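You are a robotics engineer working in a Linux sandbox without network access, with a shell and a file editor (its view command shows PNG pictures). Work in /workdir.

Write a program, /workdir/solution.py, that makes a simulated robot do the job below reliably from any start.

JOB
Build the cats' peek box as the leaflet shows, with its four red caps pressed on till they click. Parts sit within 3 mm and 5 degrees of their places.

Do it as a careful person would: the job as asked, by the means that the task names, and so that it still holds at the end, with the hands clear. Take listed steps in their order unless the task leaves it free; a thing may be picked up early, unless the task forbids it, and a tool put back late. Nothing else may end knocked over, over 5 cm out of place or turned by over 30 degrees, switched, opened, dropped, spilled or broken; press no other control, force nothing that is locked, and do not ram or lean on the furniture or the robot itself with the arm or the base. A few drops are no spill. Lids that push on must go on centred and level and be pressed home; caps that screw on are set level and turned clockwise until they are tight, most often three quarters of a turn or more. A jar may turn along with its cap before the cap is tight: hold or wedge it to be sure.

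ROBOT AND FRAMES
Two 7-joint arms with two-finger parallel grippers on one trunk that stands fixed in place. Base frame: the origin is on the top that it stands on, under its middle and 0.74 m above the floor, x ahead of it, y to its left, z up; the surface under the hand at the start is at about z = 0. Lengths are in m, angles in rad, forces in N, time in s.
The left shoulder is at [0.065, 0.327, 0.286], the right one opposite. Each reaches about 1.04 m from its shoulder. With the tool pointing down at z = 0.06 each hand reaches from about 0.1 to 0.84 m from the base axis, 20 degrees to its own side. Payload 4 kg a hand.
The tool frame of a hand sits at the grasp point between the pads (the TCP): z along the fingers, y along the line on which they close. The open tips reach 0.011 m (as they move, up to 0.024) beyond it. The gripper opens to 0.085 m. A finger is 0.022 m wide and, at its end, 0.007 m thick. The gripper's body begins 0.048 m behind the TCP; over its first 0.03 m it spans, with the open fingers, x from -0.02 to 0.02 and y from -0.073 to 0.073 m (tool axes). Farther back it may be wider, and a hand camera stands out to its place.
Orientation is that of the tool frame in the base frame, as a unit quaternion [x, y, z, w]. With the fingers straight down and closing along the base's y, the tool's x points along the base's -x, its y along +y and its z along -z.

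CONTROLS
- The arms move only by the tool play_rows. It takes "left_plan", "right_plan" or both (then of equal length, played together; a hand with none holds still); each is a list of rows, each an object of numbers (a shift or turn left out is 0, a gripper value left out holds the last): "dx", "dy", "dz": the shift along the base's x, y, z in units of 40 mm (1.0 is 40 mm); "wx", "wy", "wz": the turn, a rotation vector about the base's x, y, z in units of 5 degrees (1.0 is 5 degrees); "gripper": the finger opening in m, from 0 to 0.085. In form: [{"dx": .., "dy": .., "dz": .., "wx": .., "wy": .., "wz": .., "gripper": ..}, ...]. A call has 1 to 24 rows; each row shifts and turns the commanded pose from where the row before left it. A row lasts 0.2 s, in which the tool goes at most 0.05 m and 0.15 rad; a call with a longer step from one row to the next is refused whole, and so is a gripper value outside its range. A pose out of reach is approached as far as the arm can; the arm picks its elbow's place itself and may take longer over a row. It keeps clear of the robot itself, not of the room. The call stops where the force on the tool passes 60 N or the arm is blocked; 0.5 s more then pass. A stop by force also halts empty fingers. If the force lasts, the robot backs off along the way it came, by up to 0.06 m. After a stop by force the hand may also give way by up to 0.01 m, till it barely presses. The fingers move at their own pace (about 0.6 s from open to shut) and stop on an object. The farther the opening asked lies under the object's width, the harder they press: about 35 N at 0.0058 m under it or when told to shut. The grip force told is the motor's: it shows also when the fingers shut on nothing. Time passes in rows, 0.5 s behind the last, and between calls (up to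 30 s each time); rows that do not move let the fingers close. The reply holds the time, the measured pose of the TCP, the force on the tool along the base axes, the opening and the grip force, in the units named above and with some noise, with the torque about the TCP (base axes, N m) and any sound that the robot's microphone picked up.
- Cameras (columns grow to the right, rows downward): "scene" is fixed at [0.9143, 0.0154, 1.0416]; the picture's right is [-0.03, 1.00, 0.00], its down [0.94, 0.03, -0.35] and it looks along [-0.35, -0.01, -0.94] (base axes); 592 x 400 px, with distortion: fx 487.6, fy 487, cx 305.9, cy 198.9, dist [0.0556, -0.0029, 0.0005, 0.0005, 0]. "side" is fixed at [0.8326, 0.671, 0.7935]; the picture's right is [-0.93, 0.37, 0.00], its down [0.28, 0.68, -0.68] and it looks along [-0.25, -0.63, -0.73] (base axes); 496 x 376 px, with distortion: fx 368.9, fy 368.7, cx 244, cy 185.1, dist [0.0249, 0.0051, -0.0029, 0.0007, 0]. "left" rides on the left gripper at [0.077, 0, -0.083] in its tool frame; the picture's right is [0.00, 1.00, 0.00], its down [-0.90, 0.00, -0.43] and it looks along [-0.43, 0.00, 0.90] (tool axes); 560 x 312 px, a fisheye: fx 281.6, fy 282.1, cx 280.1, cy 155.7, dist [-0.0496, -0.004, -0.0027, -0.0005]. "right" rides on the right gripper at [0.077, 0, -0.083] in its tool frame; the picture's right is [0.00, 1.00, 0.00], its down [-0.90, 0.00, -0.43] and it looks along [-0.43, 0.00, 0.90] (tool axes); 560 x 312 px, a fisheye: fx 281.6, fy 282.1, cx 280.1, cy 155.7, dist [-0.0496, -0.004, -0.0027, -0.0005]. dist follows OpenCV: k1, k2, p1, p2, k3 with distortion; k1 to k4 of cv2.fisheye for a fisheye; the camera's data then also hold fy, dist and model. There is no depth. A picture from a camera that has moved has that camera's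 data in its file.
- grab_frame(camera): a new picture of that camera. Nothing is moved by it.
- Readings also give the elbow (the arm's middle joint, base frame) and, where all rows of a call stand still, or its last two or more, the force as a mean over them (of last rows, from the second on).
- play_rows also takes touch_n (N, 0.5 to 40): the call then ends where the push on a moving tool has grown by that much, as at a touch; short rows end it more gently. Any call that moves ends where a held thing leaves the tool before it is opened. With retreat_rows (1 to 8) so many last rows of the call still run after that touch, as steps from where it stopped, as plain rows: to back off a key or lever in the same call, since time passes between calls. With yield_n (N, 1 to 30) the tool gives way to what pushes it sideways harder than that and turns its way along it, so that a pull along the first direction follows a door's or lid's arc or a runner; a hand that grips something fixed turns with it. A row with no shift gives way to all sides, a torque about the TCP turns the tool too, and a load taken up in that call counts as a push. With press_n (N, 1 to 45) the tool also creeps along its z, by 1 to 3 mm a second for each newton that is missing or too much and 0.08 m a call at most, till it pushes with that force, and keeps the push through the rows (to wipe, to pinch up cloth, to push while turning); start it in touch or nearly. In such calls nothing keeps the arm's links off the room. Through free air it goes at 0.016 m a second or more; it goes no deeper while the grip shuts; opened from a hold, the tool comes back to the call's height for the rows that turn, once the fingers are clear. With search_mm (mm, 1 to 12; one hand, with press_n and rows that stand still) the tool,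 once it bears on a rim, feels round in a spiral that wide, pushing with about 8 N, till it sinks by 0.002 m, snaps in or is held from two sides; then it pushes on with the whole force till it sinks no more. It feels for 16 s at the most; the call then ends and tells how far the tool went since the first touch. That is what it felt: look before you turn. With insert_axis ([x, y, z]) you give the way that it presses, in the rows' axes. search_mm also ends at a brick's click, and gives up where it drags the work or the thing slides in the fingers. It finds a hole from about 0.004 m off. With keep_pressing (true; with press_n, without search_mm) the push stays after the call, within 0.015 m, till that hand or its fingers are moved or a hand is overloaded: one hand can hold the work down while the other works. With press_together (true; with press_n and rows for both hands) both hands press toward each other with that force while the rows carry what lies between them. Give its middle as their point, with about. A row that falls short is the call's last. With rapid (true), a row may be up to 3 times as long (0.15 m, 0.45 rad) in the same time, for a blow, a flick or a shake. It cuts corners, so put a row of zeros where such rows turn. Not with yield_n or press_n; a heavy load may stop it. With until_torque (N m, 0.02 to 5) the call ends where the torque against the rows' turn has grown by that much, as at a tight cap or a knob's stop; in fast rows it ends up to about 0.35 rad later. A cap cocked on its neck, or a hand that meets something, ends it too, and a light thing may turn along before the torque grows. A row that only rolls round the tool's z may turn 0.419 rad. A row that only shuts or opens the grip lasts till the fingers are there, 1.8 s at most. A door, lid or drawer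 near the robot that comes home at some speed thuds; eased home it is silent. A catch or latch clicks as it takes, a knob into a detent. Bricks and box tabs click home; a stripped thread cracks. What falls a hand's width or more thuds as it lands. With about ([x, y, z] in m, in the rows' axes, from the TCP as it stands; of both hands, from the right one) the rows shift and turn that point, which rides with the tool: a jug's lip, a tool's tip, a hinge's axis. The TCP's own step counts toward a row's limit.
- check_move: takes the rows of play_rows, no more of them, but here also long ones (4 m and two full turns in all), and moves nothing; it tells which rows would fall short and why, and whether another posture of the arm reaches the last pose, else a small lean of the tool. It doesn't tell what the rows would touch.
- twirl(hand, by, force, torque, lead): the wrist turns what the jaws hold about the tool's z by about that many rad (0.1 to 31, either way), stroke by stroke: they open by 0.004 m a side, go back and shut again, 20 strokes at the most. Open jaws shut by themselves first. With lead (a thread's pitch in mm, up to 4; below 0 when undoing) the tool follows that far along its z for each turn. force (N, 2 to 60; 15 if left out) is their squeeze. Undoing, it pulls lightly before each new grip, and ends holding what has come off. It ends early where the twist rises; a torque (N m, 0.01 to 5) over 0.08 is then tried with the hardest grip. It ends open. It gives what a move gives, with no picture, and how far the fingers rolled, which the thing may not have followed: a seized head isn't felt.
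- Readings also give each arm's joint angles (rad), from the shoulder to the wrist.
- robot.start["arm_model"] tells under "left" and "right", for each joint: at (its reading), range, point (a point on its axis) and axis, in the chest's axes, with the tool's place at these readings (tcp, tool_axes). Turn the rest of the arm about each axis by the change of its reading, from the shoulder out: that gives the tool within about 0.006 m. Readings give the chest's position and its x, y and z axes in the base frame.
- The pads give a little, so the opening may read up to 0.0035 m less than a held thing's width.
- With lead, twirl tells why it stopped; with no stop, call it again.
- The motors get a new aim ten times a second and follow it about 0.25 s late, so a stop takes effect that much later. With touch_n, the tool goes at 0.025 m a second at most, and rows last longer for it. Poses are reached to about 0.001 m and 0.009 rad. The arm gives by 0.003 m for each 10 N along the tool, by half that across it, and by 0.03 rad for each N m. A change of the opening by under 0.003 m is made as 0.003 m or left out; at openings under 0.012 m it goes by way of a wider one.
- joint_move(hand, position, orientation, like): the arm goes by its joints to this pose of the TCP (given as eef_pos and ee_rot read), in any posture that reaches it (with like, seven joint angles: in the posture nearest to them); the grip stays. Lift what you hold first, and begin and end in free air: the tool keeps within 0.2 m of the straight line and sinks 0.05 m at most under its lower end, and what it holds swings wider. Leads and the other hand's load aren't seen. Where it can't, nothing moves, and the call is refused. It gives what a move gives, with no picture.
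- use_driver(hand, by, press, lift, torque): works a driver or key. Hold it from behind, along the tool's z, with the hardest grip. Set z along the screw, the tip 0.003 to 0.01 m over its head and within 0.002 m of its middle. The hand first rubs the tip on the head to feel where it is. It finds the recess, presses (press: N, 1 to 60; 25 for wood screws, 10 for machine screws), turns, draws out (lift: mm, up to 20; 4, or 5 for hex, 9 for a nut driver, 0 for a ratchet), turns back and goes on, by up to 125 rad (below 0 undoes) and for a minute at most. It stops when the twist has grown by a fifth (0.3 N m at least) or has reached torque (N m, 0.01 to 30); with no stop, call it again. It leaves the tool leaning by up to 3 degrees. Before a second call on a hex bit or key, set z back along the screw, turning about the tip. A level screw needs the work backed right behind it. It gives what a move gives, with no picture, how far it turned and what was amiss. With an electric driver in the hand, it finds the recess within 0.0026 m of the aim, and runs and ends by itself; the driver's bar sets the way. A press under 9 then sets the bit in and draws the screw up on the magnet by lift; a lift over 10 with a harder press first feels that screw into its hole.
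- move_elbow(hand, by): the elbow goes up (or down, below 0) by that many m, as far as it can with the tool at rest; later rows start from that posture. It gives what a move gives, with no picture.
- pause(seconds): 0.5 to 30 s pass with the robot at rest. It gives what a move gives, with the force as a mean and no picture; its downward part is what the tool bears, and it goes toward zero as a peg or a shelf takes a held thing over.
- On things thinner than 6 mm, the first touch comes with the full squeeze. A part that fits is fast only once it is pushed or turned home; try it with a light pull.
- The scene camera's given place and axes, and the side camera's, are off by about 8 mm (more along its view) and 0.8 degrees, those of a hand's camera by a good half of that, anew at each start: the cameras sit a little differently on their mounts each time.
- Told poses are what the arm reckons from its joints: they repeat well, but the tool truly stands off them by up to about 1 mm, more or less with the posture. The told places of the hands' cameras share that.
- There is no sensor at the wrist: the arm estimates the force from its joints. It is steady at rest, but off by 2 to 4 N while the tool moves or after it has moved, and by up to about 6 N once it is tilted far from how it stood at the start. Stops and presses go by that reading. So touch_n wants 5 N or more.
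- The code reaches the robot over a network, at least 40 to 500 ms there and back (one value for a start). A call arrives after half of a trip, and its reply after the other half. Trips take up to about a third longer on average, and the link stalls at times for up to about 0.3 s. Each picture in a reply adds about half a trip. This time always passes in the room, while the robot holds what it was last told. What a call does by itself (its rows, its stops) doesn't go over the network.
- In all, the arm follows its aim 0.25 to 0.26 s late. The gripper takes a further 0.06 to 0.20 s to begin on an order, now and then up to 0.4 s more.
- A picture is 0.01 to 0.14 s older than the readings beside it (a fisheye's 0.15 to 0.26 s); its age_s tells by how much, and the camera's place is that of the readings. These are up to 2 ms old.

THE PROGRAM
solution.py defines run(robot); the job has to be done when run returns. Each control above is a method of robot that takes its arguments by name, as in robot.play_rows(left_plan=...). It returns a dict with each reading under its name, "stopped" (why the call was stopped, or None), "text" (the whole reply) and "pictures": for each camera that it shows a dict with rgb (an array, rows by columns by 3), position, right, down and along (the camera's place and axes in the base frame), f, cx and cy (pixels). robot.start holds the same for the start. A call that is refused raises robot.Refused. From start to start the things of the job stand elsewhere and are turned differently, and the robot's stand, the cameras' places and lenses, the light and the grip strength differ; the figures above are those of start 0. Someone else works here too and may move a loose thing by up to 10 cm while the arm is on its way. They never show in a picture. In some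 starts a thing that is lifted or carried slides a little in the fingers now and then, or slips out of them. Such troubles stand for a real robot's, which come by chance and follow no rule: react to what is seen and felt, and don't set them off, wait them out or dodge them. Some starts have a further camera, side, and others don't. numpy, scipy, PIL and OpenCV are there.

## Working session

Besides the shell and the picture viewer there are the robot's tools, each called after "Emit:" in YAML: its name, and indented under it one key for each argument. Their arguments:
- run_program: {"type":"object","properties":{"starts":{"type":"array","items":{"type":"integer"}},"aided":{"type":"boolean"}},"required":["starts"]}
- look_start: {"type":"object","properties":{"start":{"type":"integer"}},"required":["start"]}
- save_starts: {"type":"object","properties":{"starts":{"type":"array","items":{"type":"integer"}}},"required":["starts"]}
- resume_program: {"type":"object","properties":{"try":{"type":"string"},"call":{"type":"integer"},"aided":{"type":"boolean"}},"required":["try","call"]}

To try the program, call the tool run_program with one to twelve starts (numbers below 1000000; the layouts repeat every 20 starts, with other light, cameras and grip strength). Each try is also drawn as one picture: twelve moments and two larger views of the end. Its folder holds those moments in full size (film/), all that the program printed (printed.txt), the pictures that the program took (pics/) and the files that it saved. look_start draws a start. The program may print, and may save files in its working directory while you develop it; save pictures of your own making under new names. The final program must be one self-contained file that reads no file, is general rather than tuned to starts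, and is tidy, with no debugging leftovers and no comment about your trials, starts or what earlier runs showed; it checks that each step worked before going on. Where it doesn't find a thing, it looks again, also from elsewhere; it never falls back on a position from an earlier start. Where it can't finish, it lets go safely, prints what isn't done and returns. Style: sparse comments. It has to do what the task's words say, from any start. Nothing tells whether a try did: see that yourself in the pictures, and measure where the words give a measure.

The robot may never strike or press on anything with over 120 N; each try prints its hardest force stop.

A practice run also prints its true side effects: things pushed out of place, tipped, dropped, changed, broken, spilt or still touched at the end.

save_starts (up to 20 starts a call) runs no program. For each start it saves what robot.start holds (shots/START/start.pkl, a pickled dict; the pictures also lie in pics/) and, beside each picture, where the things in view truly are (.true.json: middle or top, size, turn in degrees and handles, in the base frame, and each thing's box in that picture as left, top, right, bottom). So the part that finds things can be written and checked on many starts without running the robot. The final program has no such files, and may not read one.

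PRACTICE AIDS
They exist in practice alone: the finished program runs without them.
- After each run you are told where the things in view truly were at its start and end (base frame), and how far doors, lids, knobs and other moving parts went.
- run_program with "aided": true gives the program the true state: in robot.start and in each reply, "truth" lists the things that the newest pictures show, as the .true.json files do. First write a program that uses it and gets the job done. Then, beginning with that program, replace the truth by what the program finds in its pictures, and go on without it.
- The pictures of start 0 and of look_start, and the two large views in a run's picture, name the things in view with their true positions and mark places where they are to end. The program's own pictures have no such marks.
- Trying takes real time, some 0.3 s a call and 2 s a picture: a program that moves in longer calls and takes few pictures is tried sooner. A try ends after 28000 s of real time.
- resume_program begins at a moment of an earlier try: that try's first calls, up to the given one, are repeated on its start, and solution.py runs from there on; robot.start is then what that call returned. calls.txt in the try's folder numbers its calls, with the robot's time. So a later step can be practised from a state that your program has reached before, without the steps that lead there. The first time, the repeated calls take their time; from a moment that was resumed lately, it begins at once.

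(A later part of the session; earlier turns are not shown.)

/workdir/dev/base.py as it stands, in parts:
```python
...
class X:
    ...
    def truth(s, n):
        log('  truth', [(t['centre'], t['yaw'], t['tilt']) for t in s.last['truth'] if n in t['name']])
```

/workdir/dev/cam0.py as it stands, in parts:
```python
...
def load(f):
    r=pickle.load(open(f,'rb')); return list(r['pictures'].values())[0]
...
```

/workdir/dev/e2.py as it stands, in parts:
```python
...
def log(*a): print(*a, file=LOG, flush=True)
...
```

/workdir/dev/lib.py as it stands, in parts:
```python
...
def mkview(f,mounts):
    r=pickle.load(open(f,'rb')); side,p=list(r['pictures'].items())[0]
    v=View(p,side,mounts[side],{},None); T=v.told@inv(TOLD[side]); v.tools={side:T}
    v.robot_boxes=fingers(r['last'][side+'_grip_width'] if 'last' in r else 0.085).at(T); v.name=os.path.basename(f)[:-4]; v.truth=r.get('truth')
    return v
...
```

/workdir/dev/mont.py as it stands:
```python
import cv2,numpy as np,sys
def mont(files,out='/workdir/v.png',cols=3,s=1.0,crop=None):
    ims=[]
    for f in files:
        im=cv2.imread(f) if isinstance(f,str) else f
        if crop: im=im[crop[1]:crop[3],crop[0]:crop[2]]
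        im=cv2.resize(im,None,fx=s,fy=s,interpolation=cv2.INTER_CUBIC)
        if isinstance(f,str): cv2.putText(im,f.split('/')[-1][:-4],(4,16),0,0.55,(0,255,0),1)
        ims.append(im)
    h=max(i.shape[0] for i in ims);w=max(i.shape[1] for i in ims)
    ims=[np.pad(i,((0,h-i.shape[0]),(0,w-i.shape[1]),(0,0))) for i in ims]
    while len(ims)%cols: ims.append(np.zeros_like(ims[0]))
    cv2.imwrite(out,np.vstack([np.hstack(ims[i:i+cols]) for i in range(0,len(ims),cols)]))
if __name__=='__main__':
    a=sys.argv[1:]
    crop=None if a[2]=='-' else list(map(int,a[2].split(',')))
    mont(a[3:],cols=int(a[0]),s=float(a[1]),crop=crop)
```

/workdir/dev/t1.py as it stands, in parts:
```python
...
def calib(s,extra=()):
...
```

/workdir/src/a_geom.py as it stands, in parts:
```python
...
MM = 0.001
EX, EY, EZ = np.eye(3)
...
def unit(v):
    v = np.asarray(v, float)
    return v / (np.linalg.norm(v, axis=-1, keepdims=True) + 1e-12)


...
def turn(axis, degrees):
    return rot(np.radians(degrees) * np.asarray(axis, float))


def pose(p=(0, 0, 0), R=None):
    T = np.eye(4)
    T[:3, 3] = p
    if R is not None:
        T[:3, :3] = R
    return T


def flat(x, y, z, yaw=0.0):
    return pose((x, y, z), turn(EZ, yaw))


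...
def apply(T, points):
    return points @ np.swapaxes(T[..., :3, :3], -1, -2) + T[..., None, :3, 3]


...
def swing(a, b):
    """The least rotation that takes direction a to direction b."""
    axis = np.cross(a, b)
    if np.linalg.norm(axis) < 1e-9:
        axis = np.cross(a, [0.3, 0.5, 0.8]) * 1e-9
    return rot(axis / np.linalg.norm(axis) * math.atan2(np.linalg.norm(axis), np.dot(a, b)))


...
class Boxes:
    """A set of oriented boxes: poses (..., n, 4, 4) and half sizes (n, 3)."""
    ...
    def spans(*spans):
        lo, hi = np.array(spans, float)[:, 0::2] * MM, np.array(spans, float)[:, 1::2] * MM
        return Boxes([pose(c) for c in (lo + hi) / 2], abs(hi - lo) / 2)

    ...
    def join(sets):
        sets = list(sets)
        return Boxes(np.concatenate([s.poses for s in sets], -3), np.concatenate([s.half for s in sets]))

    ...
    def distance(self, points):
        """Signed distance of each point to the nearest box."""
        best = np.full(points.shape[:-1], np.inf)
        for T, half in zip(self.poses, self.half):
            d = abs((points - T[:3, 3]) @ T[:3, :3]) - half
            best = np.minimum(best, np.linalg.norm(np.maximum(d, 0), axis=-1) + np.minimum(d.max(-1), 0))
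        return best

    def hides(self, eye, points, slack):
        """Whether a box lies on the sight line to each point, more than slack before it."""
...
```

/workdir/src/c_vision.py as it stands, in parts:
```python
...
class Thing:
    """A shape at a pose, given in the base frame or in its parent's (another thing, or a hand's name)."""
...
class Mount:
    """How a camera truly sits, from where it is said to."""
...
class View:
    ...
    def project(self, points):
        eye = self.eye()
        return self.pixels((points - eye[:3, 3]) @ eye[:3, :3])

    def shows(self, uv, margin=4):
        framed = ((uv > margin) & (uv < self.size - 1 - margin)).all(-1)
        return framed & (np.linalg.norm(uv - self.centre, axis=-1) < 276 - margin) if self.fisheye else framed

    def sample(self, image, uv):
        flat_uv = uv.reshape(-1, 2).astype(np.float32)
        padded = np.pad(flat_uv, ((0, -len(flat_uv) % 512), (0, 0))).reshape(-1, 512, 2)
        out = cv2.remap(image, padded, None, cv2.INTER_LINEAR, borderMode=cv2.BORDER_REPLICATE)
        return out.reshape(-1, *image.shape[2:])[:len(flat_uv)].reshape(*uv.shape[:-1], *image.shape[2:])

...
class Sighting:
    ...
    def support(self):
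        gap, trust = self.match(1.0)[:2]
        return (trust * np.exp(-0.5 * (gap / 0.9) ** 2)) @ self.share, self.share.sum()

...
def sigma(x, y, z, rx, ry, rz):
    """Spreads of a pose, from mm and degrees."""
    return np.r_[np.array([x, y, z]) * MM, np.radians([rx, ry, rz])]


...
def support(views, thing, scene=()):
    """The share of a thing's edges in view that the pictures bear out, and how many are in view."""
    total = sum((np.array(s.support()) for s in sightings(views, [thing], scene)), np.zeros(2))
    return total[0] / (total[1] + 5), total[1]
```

View /workdir/v2.png

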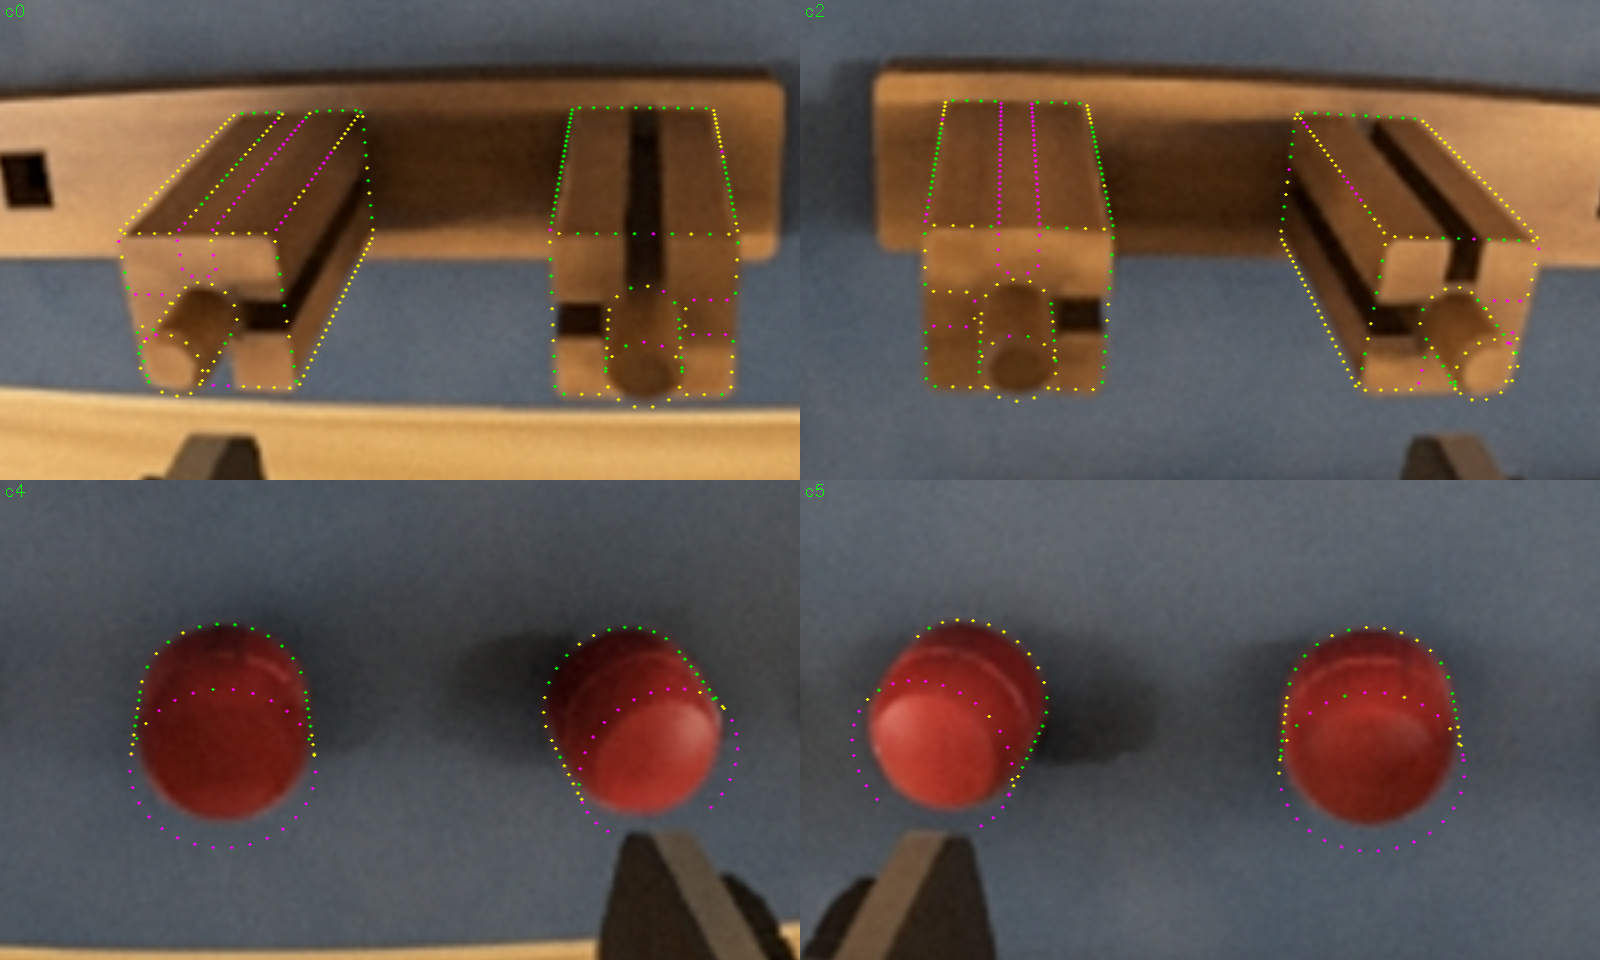

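View /workdir/v.png

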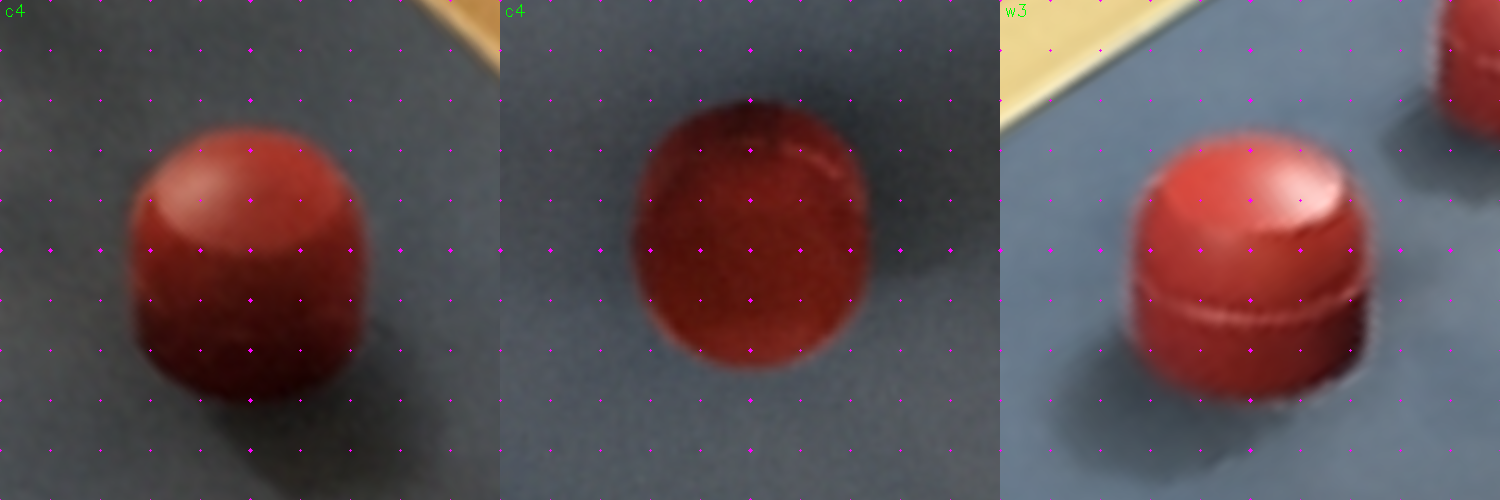

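```bash
cd /workdir && cat > src/b_shapes.py <<'E'


# ---------------------------------------------------------------- shapes

HOLLOW, RIDGE, SMOOTH = range(3)


class Shape:
    """A part in mm: boxes less cuts, one turned piece about z, round holes; with the edges that it shows."""

    def __init__(self, solid=(), cuts=(), turned=(), holes=(), corner=0, step=3.0, colour=None, turns=()):
        self.colour, self.step = colour, step * MM
        self.profile = np.array(turned, float).reshape(-1, 2) * MM
        rod = [(max(r for r, _ in turned), turned[0][1], turned[-1][1])] if turned else []
        self.core, self.hull = (Boxes.spans(*solid, *[square(0, 0, r * k, z0, z1) for r, z0, z1 in rod])
                                for k in (0.65, 1.0))
        self.cuts = Boxes.spans(*cuts) if cuts else None
        corners = self.hull.corners().reshape(-1, 3)
        self.lo, self.hi = corners.min(0), corners.max(0)
        self.middle = (self.lo + self.hi) / 2
        self.radius = np.linalg.norm(self.hi - self.middle)
        self.alike = [pose(self.middle - R @ self.middle, R) for R in (np.eye(3), *turns)]
        rows = [row for span in (*solid, *cuts) for row in self.straight_edges(span)]
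        run = unit(np.diff(self.profile, axis=0))
        self.slopes = np.c_[run[:, 1], -run[:, 0]]
        for i, (r, z) in enumerate(self.profile):
            below = self.slopes[i - 1] if i else np.array([0, 1 if solid else -1])
            above = self.slopes[i] if i < len(run) else np.array([0, 1])
            kind = HOLLOW if solid and not i else SMOOTH if below @ above > 0.9 else RIDGE
            rows += self.round_edges(z * EZ, EZ, r, below, above, kind)
        for centre, up, r in holes:
            rows += self.round_edges(np.array(centre) * MM, up, r * MM, (0, 1), (-1, 0), RIDGE)
        rows = np.array(rows)
        rows = rows[(abs(rows[:, :2] - self.middle[:2]) < (self.hi - self.middle)[:2] - corner * MM + 1e-6).any(1)]
        self.points, self.along, self.kind = rows[:, :3], rows[:, 3:6], rows[:, 12]
        self.normals = rows[:, 6:12].reshape(-1, 2, 3)
        self.filling = self.fill(holes)

    def inside(self, points):
        full = self.core.distance(points) < 0
        return full & (self.cuts.distance(points) > 0) if self.cuts else full

    def fill(self, holes):
        points = np.random.default_rng(0).uniform(self.lo, self.hi, (3000, 3))
        keep = self.core.distance(points) < 0
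        for centre, up, r in holes if self.hull.half[0].min() < 4 * MM else ():
            keep &= np.linalg.norm(np.cross(points - np.array(centre) * MM, up), axis=1) > r * MM
        return points[keep][:24]

    def straight_edges(self, span):
        ends = np.sort(np.reshape(span, (3, 2)), 1) * MM
        sides = np.array([(1, 1), (1, -1), (-1, 1), (-1, -1)])
        for a, i, j in itertools.product(range(3), (0, 1), (0, 1)):
            u, v, w = np.roll(np.eye(3), -a, 0)
            at = spaced(*ends[a], self.step)
            points = at[:, None] * u + ends[(a + 1) % 3, i] * v + ends[(a + 2) % 3, j] * w
            for p, full in zip(points, self.inside(points[:, None] + sides @ [v, w] * 0.1 * MM)):
                if full.sum() in (1, 3):
                    s = -sides[full][0] if full.sum() == 1 else sides[~full][0]
                    yield np.r_[p, u, s[0] * v, s[1] * w, RIDGE if full.sum() == 1 else HOLLOW]

    def round_edges(self, centre, up, r, first, second, kind):
        angles = spaced(0, 2 * math.pi, min(0.55, self.step / r))
        radial = np.c_[np.cos(angles), np.sin(angles), 0 * angles] @ swing(EZ, up).T
        return [np.r_[centre + r * n, np.cross(up, n), first @ np.array([n, up]), second @ np.array([n, up]), kind]
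                for n in radial]

    def facing(self, eye, which=slice(None)):
        """Which edge points an eye (..., 3) in the part's own axes could see."""
        rays = unit(eye[..., None, :] - self.points[which])
        count = (np.einsum('nkj,...nj->...nk', self.normals[which], rays) > 0.02).sum(-1)
        kind = self.kind[which]
        return np.where(kind == HOLLOW, count == 2, np.where(kind == RIDGE, count > 0, count == 1))

    def edges(self, eye):
        """Points and directions of the edges and outlines that face an eye."""
        seen = self.facing(eye)
        points, along = [self.points[seen]], [self.along[seen]]
        for a, b, n in zip(self.profile, self.profile[1:], self.slopes):
            cosine = (n @ a - n[1] * eye[2]) / (n[0] * math.hypot(eye[0], eye[1]) + 1e-12)
            for sign in (-1, 1) if abs(cosine) < 0.9 else ():
                angle = math.atan2(eye[1], eye[0]) + sign * math.acos(cosine)
                plane = np.array([(math.cos(angle), math.sin(angle), 0), EZ])
                at = spaced(0, 1, self.step / np.linalg.norm(b - a))[:, None]
                points.append((a + at * (b - a)) @ plane)
                along.append(unit(b - a) @ plane + 0 * at)
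        return np.concatenate(points), np.concatenate(along)


def spaced(start, end, step):
    count = max(1, round((end - start) / step))
    return start + (np.arange(count) + 0.5) / count * (end - start)


def mirrored(x, y):
    return [(sx * x, sy * y) for sx, sy in ((1, 1), (-1, 1), (-1, -1), (1, -1))]


def square(x, y, half, z0, z1):
    return x - half, x + half, y - half, y + half, z0, z1


def panel(length, height, peek_at, peek_radius, colour, notch=None):
    holes = [((x, y, height / 2), unit((0, y, 0)), peek_radius) for x, y in mirrored(peek_at, 2.5)]
    return Shape([(-length / 2, length / 2, -2.5, 2.5, 0, height)], [(-2.9, 2.9, -2.5, 2.5, *notch)] if notch else (),
                 holes=holes, colour=colour, turns=[turn(axis, 180) for axis in ([EZ] if notch else [EZ, EX, EY])])


CORNERS = mirrored(97, 67)
FLOOR = Shape([(-115, 115, -85, 85, 0, 16)],
              [square(x, y, 6.25, 4, 16) for x, y in CORNERS]
              + [(-94.2, 94.2, -2.75, 2.75, 12, 16), (-2.75, 2.75, -64.2, 64.2, 12, 16)],
              corner=7, step=4, colour='pale', turns=[turn(EZ, 180)])
LID = Shape([(-115, 115, -85, 85, 0, 6)], turned=[(10.8, 6), (10.8, 28.5), (9.8, 30)],
            holes=[((x, y, z), up, r) for places, r in ((CORNERS, 5.3), (mirrored(48, 35), 22.8))
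                   for x, y in places for z, up in ((6, EZ), (0, -EZ))],
            corner=7, step=4, colour='pale', turns=[turn(EZ, 180)])
POST = Shape([square(0, 0, 12.9, 11, 68), square(0, 0, 5.9, 0, 11)],
             [(5.5, 12.9, -2.75, 2.75, 11, 68), (-2.75, 2.75, 5.5, 12.9, 11, 68)],
             turned=[(4.8, 68), (4.8, 82), (3.6, 84)], step=2.5, colour='brown')
CAP = Shape(turned=[(11.9, 0), (11.9, 10), (11.2, 15.5), (9.4, 20)], holes=[((0, 0, 0), -EZ, 5.2)],
            step=2.5, colour='red')
LONG_DIVIDER = panel(188, 61, 48, 18, 'white', (30.5, 61))
SHORT_DIVIDER = panel(128, 61, 34, 17, 'orange', (0, 30.5))
LONG_WALL = panel(181, 57, 45, 18, 'green')
SHORT_WALL = panel(121, 57, 28, 15, 'yellow')

MAT_TOP = 10 * MM
HOLDERS = [(x, 279) for x in range(-125, 126, 50)]
RACK = [(105, -282 + 66 * k) for k in (-1.5, -0.5, 0.5, 1.5)]
BOARD = Shape([(-166, 166, -421, 421, 0, 10), (87, 123, -407, -157, 10, 22)]
              + [(-140, 10, y - 5, y + 5, 10, 18) for y in (-349, -211)]
              + [(x + sx * 0.26, x + sx, y + sy - 5.7, y + sy + 5.7, 10, 25)
                 for x, y in HOLDERS for sx, sy in mirrored(11, 53)],
              [square(x, y, 6.2, 11, 22) for x, y in RACK], corner=12, step=6, colour='blue')
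E
cat > dev/truthworld.py <<'E'
def truth_things(T0):
    out=[]
    S={'peek box floor':FLOOR,'peek box lid':LID,'corner post':POST,'post cap':CAP,'long wall':LONG_WALL,'short wall':SHORT_WALL,'long divider':LONG_DIVIDER,'short divider':SHORT_DIVIDER}
    for t in T0:
        if t['name'] in S:
            sh=S[t['name']]; R=turn(EZ,t['yaw'])
            th=Thing(t['name'],sh,pose(np.array(t['centre'])-R@sh.middle,R)); th.t=t; out.append(th)
    return out
E
cat > dev/t4.py <<'E'
exec(open('/workdir/dev/t1.py').read().split("if __name__")[0]); exec(open('dev/truthworld.py').read())
D={}
for s in (101,103,106,109,111,113,115,116):
    fx,fy,mounts,views,things,db=calib(s,{115:[f'c{i}' for i in range(12)],116:['w0','w1','w2','w3']}.get(s,()))
    T0=pickle.load(open(f'runs/009_start{s}/truth.pkl','rb'))[2]
    allt=list(T0)
    for v in views:
        for t in v.truth:
            if not any(t['name']==u['name'] and np.linalg.norm(np.array(t['centre'])-u['centre'])<0.005 for u in allt): allt.append(t)
    tt=truth_things(allt)
    board=Thing('board',BOARD,flat(fx+.03,fy-.004,0))
    for t in tt:
        if t.t['tilt']>2:
            best=None
            c=np.array(t.t['centre'])
            for az in range(0,360,15 if t.shape is not POST else 360):
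              for az2 in ((0,) if t.shape is not POST else (0,90,180,270)):
                for roll in ((0,) if t.shape is not POST else (0,90,180,270)):
                    if t.shape is POST: R=turn(EZ,t.t['yaw']+az2)@turn(EY,90)@turn(EZ,roll)
                    else: R=turn(turn(EZ,az)@EX,t.t['tilt'])@turn(EZ,t.t['yaw'])
                    t.local=pose(c-R@t.shape.middle,R); sc=support(views,t)[0]
                    if best is None or sc>best[0]: best=sc,t.local
            t.local=best[1]
    fit(views,tt,{t:sigma(1,1,1,1,1,2) for t in tt},[board],spreads=(1.5,1.2,1,1))
    print(s,len(tt),round(support(views,board,tt)[0],2),[(t.name[-4:],t.t['tilt'],round(float(support(views,t,tt+[board])[0]),2)) for t in tt if t.shape in (POST,CAP,LID)])
    D[s]=dict(fx=fx,fy=fy,mounts={k:m.local for k,m in mounts.items()},jit={v.name:v.local for v in views},things=[(t.name,t.local,t.t) for t in tt])
pickle.dump(D,open('dev/gt.pkl','wb'))
E
cat >> dev/lib.py <<'E'
SH={'peek box floor':FLOOR,'peek box lid':LID,'corner post':POST,'post cap':CAP,'long wall':LONG_WALL,'short wall':SHORT_WALL,'long divider':LONG_DIVIDER,'short divider':SHORT_DIVIDER}
def gt(s):
    D=pickle.load(open('/workdir/dev/gt.pkl','rb'))[s]; mounts={k:Mount() for k in D['mounts']}
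    for k in mounts: mounts[k].local=D['mounts'][k]
    views=[]
    for n,j in D['jit'].items():
        v=mkview(f'/workdir/runs/009_start{s}/{n}.pkl',mounts); v.local=j; views.append(v)
    return views,[Thing(n,SH[n],T) for n,T,t in D['things']],Thing('board',BOARD,flat(D['fx']+.03,D['fy']-.004,0))
STARTS=(101,103,106,109,111,113,115,116)
E
time python3 dev/t4.py
```

```text
101 16 0.7 [('post', 0, 0.65), ('post', 90, 0.64), ('post', 90, 0.62), ('post', 0, 0.63), (' lid', 0, 0.81), (' cap', 0, 0.84), (' cap', 0, 0.59), (' cap', 0, 0.84), (' cap', 0, 0.75)]
103 16 0.71 [('post', 0, 0.73), ('post', 0, 0.72), ('post', 0, 0.74), ('post', 0, 0.74), (' lid', 0, 0.88), (' cap', 0, 0.85), (' cap', 29, 0.65), (' cap', 0, 0.86), (' cap', 0, 0.84)]
106 16 0.76 [('post', 0, 0.68), ('post', 90, 0.71), ('post', 90, 0.71), ('post', 0, 0.69), (' lid', 0, 0.85), (' cap', 0, 0.83), (' cap', 0, 0.75), (' cap', 0, 0.84), (' cap', 29, 0.6)]
109 16 0.74 [('post', 0, 0.65), ('post', 0, 0.69), ('post', 0, 0.66), ('post', 0, 0.68), (' lid', 0, 0.86), (' cap', 0, 0.85), (' cap', 0, 0.84), (' cap', 180, 0.71), (' cap', 30, 0.56)]
111 16 0.74 [('post', 90, 0.66), ('post', 0, 0.68), ('post', 0, 0.68), ('post', 0, 0.7), (' lid', 4, 0.78), (' cap', 0, 0.83), (' cap', 0, 0.84), (' cap', 0, 0.84), (' cap', 0, 0.85)]
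113 16 0.75 [('post', 90, 0.67), ('post', 0, 0.67), ('post', 0, 0.74), ('post', 0, 0.7), (' lid', 0, 0.77), (' cap', 0, 0.83), (' cap', 0, 0.82), (' cap', 0, 0.74), (' cap', 0, 0.85)]
115 16 0.78 [('post', 0, 0.72), ('post', 90, 0.66), ('post', 0, 0.69), ('post', 0, 0.7), (' lid', 0, 0.87), (' cap', 0, 0.84), (' cap', 0, 0.8), (' cap', 0, 0.83), (' cap', 0, 0.85)]
116 16 0.76 [('post', 0, 0.7), ('post', 90, 0.72), ('post', 0, 0.69), ('post', 0, 0.72), (' lid', 0, 0.89), (' cap', 0, 0.83), (' cap', 0, 0.84), (' cap', 0, 0.84), (' cap', 0, 0.83)]
real	0m45.197s
user	0m45.720s
sys	0m0.679s
```

```bash
cd /workdir && cat > dev/t5.py <<'E'
exec(open('/workdir/dev/lib.py').read())
S={}
rng=np.random.default_rng(0)
for s in STARTS:
    views,things,board=gt(s)
    for v in views:
        eye=v.eye()[:3,3]
        def vis(P,skip):
            o=Boxes.join(t.shape.hull.at(t.at()) for t in things+[board] if t is not skip)
            uv=v.project(P); k=v.shows(uv)&~o.hides(eye,P,0.001)&~v.robot_boxes.hides(eye,P,0)
            return v.sample(v.rgb,uv[k]) if k.any() else np.zeros((0,3))
        mat=vis(apply(board.at(),np.c_[rng.uniform(-.15,.15,300),rng.uniform(-.4,.4,300),np.full(300,.0105)]),None)
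        if len(mat)<10: continue
        ref=np.median(mat,0)
        def add(k,c): S.setdefault(k,[]).append(np.c_[c,np.tile(ref,(len(c),1)),np.full(len(c),s)])
        add('mat',mat[:20])
        for t in things: add(t.shape.colour,vis(apply(t.at(),t.shape.filling),t))
        P=np.c_[rng.uniform(.3,.72,60),rng.uniform(-.55,.62,60),np.full(60,.001)]; P=P[board.shape.hull.at(board.at()).distance(P)>0.01]; add('table',vis(P,None))
        add('parquet',vis(np.c_[rng.uniform(.77,.82,10),rng.uniform(-.3,.5,10),np.full(10,.001)],None))
S={k:np.concatenate(v) for k,v in S.items()}; pickle.dump(S,open('/tmp/col.pkl','wb'))
cols=dict(mat=(200,100,0),pale=(150,200,200),brown=(30,70,130),red=(0,0,255),white=(255,255,255),orange=(0,128,255),green=(0,200,0),yellow=(0,255,255),table=(255,0,255),parquet=(255,255,0))
ims=[]
for norm in (0,1):
    im=np.zeros((800,900,3),np.uint8)
    for k in ('table','parquet','mat','pale','white','green','yellow','orange','red','brown'):
        d=S[k][rng.permutation(len(S[k]))[:1500]]; L=np.log(d[:,:3]+12); Lr=np.log(d[:,3:6]+12)
        if norm: L=L-(Lr-np.log(np.array([85,100,120])+12))
        a=L[:,0]-L[:,1]; b=L[:,1]-L[:,2]
        for x,y in zip(a,b): cv2.circle(im,(int(350+x*330),int(650-y*330)),1,cols[k],-1)
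    for g in np.arange(-1,2,0.5): cv2.line(im,(int(350+g*330),0),(int(350+g*330),800),(60,60,60)); cv2.line(im,(0,int(650-g*330)),(900,int(650-g*330)),(60,60,60))
    ims.append(im)
mont(ims,cols=2)
for s in STARTS: d=S['mat']; d=d[d[:,6]==s]; print(s,np.median(d[:,3:6],0),d[:,3:6].std(0))
E
python3 dev/t5.py
```

```text
101 [105.48 117.96 123.73] [12.98 14.82 16.28]
103 [ 86.85  97.   112.64] [10.69 11.13 12.28]
106 [ 94.61 105.95 120.68] [7.04 7.86 9.15]
109 [81.94 90.27 97.92] [7.06 6.47 7.26]
111 [109.41 122.72 131.73] [ 9.04 10.18 11.78]
113 [ 78.61  88.76 100.21] [5.49 6.48 8.65]
115 [79.52 84.58 86.88] [10.57 11.6  13.35]
116 [ 93.36 108.25 121.77] [ 5.89  8.23 10.86]
```

View /workdir/v.png

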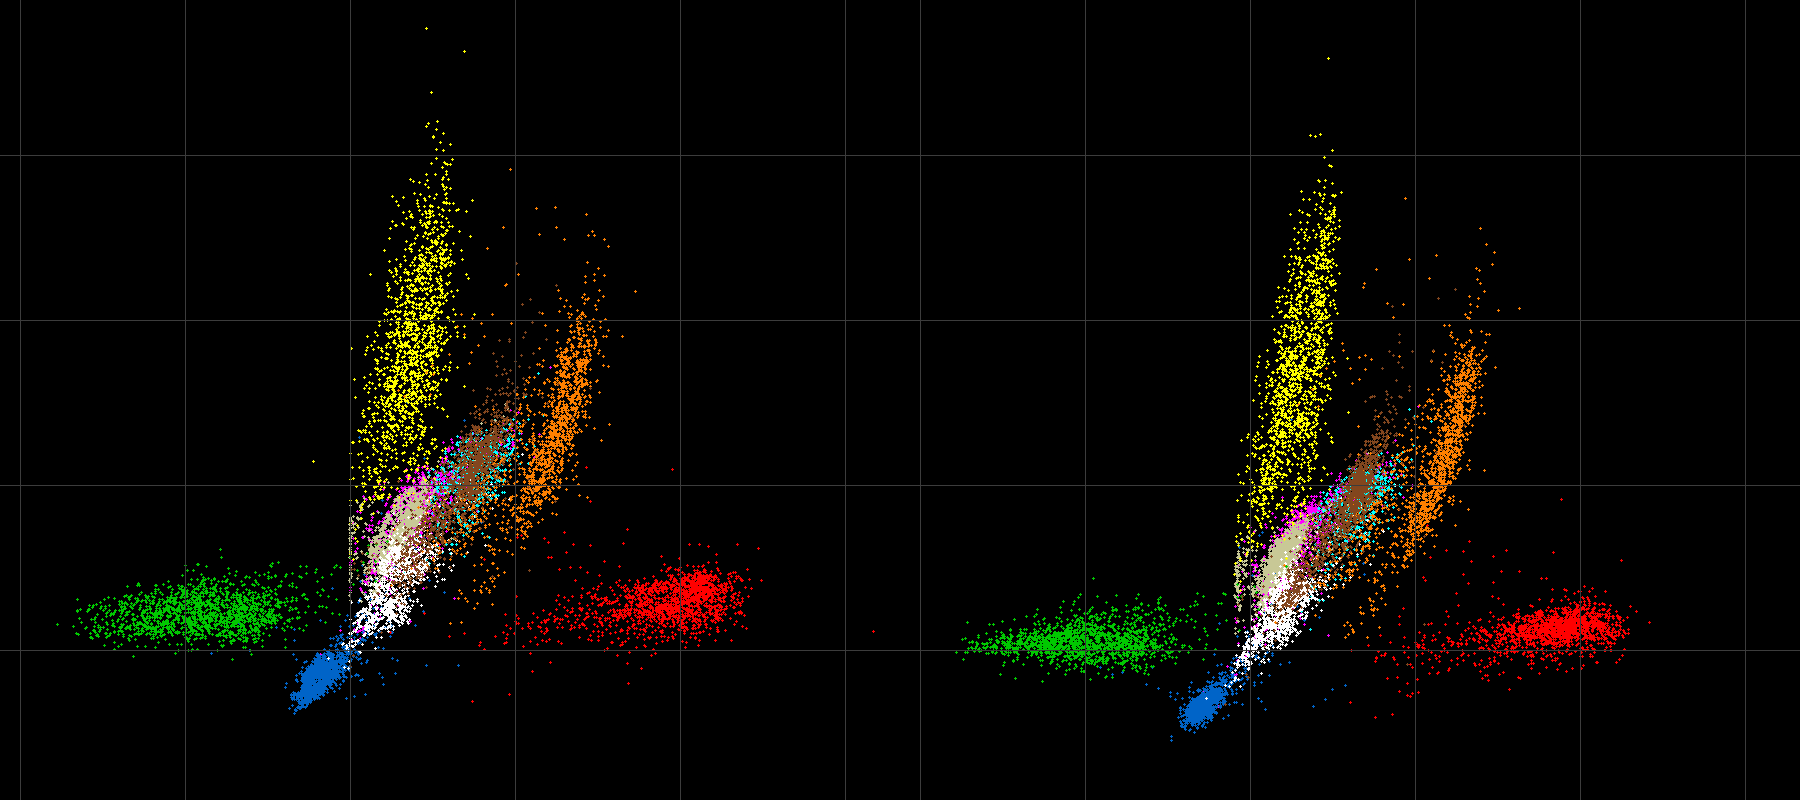

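```bash
cd /workdir
python3 - <<'E'
import pickle,json,glob,numpy as np
for s in range(20):
    st=pickle.load(open(f'shots/{s}/start.pkl','rb'))
    T={}
    for f in glob.glob(f'shots/{s}/pics/*.true.json'):
        j=json.load(open(f)); j=j if isinstance(j,list) else j.get('things',j)
        for t in j: T[t['name']]=t
    ld=T['long divider']['centre']; fx,fy=ld[0]-.155,ld[1]-.275
    lf=T.get('peek box leaflet'); 
    print(s,round(fx,2),round(fy,2),np.round(st['left_joint angles'],1),np.round(st['right_joint angles'],1),lf and (lf['centre'],lf['yaw']),[ (k,T[k].get('centre')) for k in T if not any(w in k for w in ('post','wall','divider','peek'))])
E
cat runs/009_start101/log.txt | cut -c1-260 | head -40
```

```text
0 0.5 0.08 [ 2.1 -0.6  1.2  1.8  0.6  1.6  2.2] [-0.1  0.3 -0.7  1.6  0.2  1.3  2.5] None []
1 0.5 0.08 [-0.2  0.3 -0.7  1.6  0.2  1.3  2.6] [ 0.1  0.4 -0.6  1.6  0.2  1.3  2.4] None []
2 0.5 0.08 [-0.4  0.4 -0.9  1.4  0.3  1.5  2.7] [-0.1  0.3 -0.8  1.4  0.2  1.5  2.5] None []
3 0.5 -0.02 [-0.4  0.4 -1.1  1.6  0.4  1.3  2.4] [ 0.7  0.5  1.1  1.6 -0.5  1.3 -2.6] ([0.227, 0.073, 0.133], 91.0) []
4 0.5 0.08 [-0.1  0.2 -0.5  1.6  0.1  1.4  2.7] [-0.   0.3 -0.6  1.6  0.2  1.3  2.5] ([0.238, 0.021, 0.133], 88.0) []
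5 0.5 -0.02 [-0.6  0.5 -1.5  1.5  0.5  1.6  2.3] [-0.6  0.6 -1.4  1.4  0.6  1.6  2.4] ([0.186, 0.037, 0.133], 84.0) []
6 0.5 0.13 [ 2.4 -0.9  1.4  1.7  0.9  1.6  2.1] [ 0.1  0.4 -0.7  1.4  0.2  1.4  2.4] None []
7 0.5 -0.02 [-0.1  0.4 -0.8  1.6  0.3  1.2  2.4] [-0.4  0.6 -1.2  1.4  0.5  1.5  2.4] None []
8 0.5 0.08 [-0.7  0.6 -1.3  1.7  0.5  1.4  2.5] [ 0.   0.4 -0.7  1.5  0.2  1.4  2.4] None []
9 0.5 -0.02 [ 0.3  0.3 -0.2  1.4  0.1  1.5  2.6] [-0.7  0.6 -1.   1.6  0.5  1.3  2.7] ([0.206, 0.064, 0.133], 88.0) []
10 0.5 0.08 [-0.9  0.5 -1.7  1.7  0.5  1.5  2.3] [ 0.2  0.4 -0.5  1.6  0.2  1.2  2.4] ([0.199, -0.046, 0.133], 81.0) []
11 0.5 -0.02 [-0.2  0.6 -0.9  1.4  0.4  1.4  2.5] [-0.5  0.6 -1.1  1.5  0.5  1.4  2.5] None []
12 0.5 -0.02 [-0.   0.2 -0.5  1.5  0.1  1.4  2.7] [-0.4  0.6 -1.1  1.5  0.5  1.4  2.4] None []
13 0.5 0.08 [ 0.7  0.6  1.3  1.5 -0.6  1.4 -2.5] [-0.7  0.6 -1.1  1.5  0.5  1.4  2.7] None []
14 0.5 -0.02 [-0.2  0.4 -0.8  1.7  0.3  1.2  2.4] [-0.6  0.5 -1.3  1.4  0.5  1.6  2.5] ([0.222, 0.024, 0.133], 84.0) []
15 0.45 -0.02 [-0.1  0.4 -0.8  1.6  0.3  1.3  2.4] [-0.4  0.6 -1.1  1.4  0.5  1.5  2.4] None []
16 0.5 0.18 [ 2.1 -0.7  1.4  1.7  0.7  1.6  2.4] [ 2.3 -0.9  1.5  1.6  0.9  1.6  2.3] None []
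17 0.5 0.08 [-0.2  0.2 -0.7  1.6  0.1  1.4  2.7] [ 0.2  0.4 -0.5  1.5  0.2  1.2  2.4] None []
18 0.5 -0.02 [-0.   0.3 -0.6  1.5  0.2  1.4  2.5] [-0.8  0.6 -1.5  1.5  0.6  1.6  2.5] ([0.204, 0.036, 0.133], 96.0) []
19 0.5 0.08 [-0.2  0.3 -0.8  1.7  0.2  1.2  2.6] [ 0.2  0.4 -0.5  1.5  0.2  1.2  2.4] None []
left 1 left hand would fall short: row 4, 5, 6, 7, 8, 9, 10, 11 (row 4: joint 6, 7 at its end (1 is at the shoulder); short by 0.017 m and 0.401 rad; another posture of the arm reaches the last pose)
left 1 left hand would fall short: row 4, 5, 6, 7, 8, 9, 10, 11 (row 4: joint 6, 7 at its end (1 is at the shoulder); short by 0.017 m and 0.401 rad; another posture of the arm reaches the last pose)
left [0.44 0.5  0.28] 0 pred 3.36 0 [0.0002 0.    ] [-1.18, 0.546, -1.206, 1.583, 0.518, 1.372, 3.06] None
right 1 every row is in reach
right [ 0.44 -0.45  0.28] 0 pred 3.39 1 [0.0023 0.3241] [0.18, 0.274, 0.639, 1.672, -0.175, 1.253, -2.642] None
right 1 right hand would fall short: row 4, 5, 6, 7, 8, 9, 10, 11 (row 4: joint 6, 7 at its end (1 is at the shoulder); short by 0.01 m and 0.244 rad; another posture of the arm reaches the last pose)
right [ 0.44 -0.22  0.28] 0 pred -3.23 0 [0.0023 0.2292] [1.063, 0.353, 1.079, 1.691, -0.323, 1.292, -3.058] None
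right 1 right hand would fall short: row 3, 4, 5, 6, 7, 8, 9, 10 (row 3: joint 6, 7 at its end (1 is at the shoulder); short by 0.015 m and 0.384 rad; another posture of the arm reaches the last pose)
right [0.44 0.   0.28] 0 pred -3.49 0 [0.0021 0.3624] [1.384, 1.007, 1.766, 1.33, -1.047, 1.861, -3.056] None
right [ 0.56 -0.05  0.22] -90 pred -4.42 1 [0.0021 0.    ] [0.836, 0.752, 0.693, 1.145, -0.461, 1.391, 1.368] None
right [ 0.56 -0.25  0.22] -90 pred 1.72 0 [0.0024 0.1811] [0.585, 0.606, 0.735, 1.431, -0.414, 1.264, 1.756] None
right [ 0.56 -0.42  0.22] -90 pred 2.09 0 [0.0017 0.1811] [0.241, 0.607, 0.724, 1.424, -0.408, 1.264, 2.087] None
left [0.44 0.5  0.28] 0 pred 3.06 0 [0.0003 0.    ] [-1.18, 0.546, -1.206, 1.585, 0.518, 1.372, 3.06] None
left [0.44 0.28 0.28] 0 pred 2.51 0 [0.0007 0.1621] [-0.731, 0.492, -1.286, 1.684, 0.487, 1.337, 2.499] None
left [0.44 0.05 0.28] 0 pred 1.99 0 [0.0009 0.1146] [0.037, 0.632, -1.077, 1.396, 0.553, 1.436, 2.039] None
left [0.56 0.05 0.22] 90 pred 0.59 0 [0.001  0.4132] [0.225, 0.778, -0.618, 1.112, 0.426, 1.377, 0.794] None
left [0.56 0.25 0.22] 90 pred 1.15 0 [0.0006 0.2563] [-0.218, 0.625, -0.642, 1.403, 0.374, 1.237, 1.115] None
left [0.56 0.42 0.22] 90 pred 1.45 0 [0.0012 0.1403] [-0.555, 0.634, -0.653, 1.396, 0.387, 1.244, 1.442] None
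left [0.5  0.08 0.15] 90 pred 0.75 0 [0.0011 0.1403] [0.157, 0.703, -0.609, 1.515, 0.436, 1.063, 0.7] None
left [0.5  0.08 0.15] 179 pred -0.85 0 [0.0009 0.2438] [0.393, 0.625, -0.194, 1.529, 0.129, 1.0, -0.606] None
left [0.5  0.08 0.15] -90 pred -2.19 0 [0.0012 0.2429] [0.641, 0.616, 0.202, 1.538, -0.14, 1.002, -1.967] None
left [0.5  0.08 0.14] 0 pred -3.54 1 [0.001  0.1146] [-0.012, 0.85, -0.976, 1.524, 0.742, 1.171, 2.04] None
left [0.45 0.45 0.25] 0 pred 2.86 0 [0.0015 0.1146] [-1.105, 0.632, -1.314, 1.679, 0.628, 1.332, 2.82] None
right [0.5  0.08 0.15] -90 pred 1.16 0 [0.0018 0.    ] [1.049, 0.881, 0.67, 1.127, -0.522, 1.293, 1.143] None
right [0.5  0.08 0.15] -179 pred -0.41 0 [0.002  0.3256] [1.164, 0.963, 0.981, 1.141, -0.768, 1.388, -0.271] None
right [0.5  0.08 0.15] 90 pred -1.86 0 [0.002  0.2292] [1.23, 1.073, 1.257, 1.138, -0.99, 1.525, -1.758] None
right [0.5  0.08 0.14] 0 pred -3.33 1 [0.0028 0.2562] [0.89, 0.838, 0.302, 1.134, -0.237, 1.201, 2.546] None
right [ 0.45 -0.45  0.25] 0 pred 3.59 1 [0.0038 0.    ] [0.578, 0.965, 1.862, 1.721, -0.922, 1.721, -1.857] None
```

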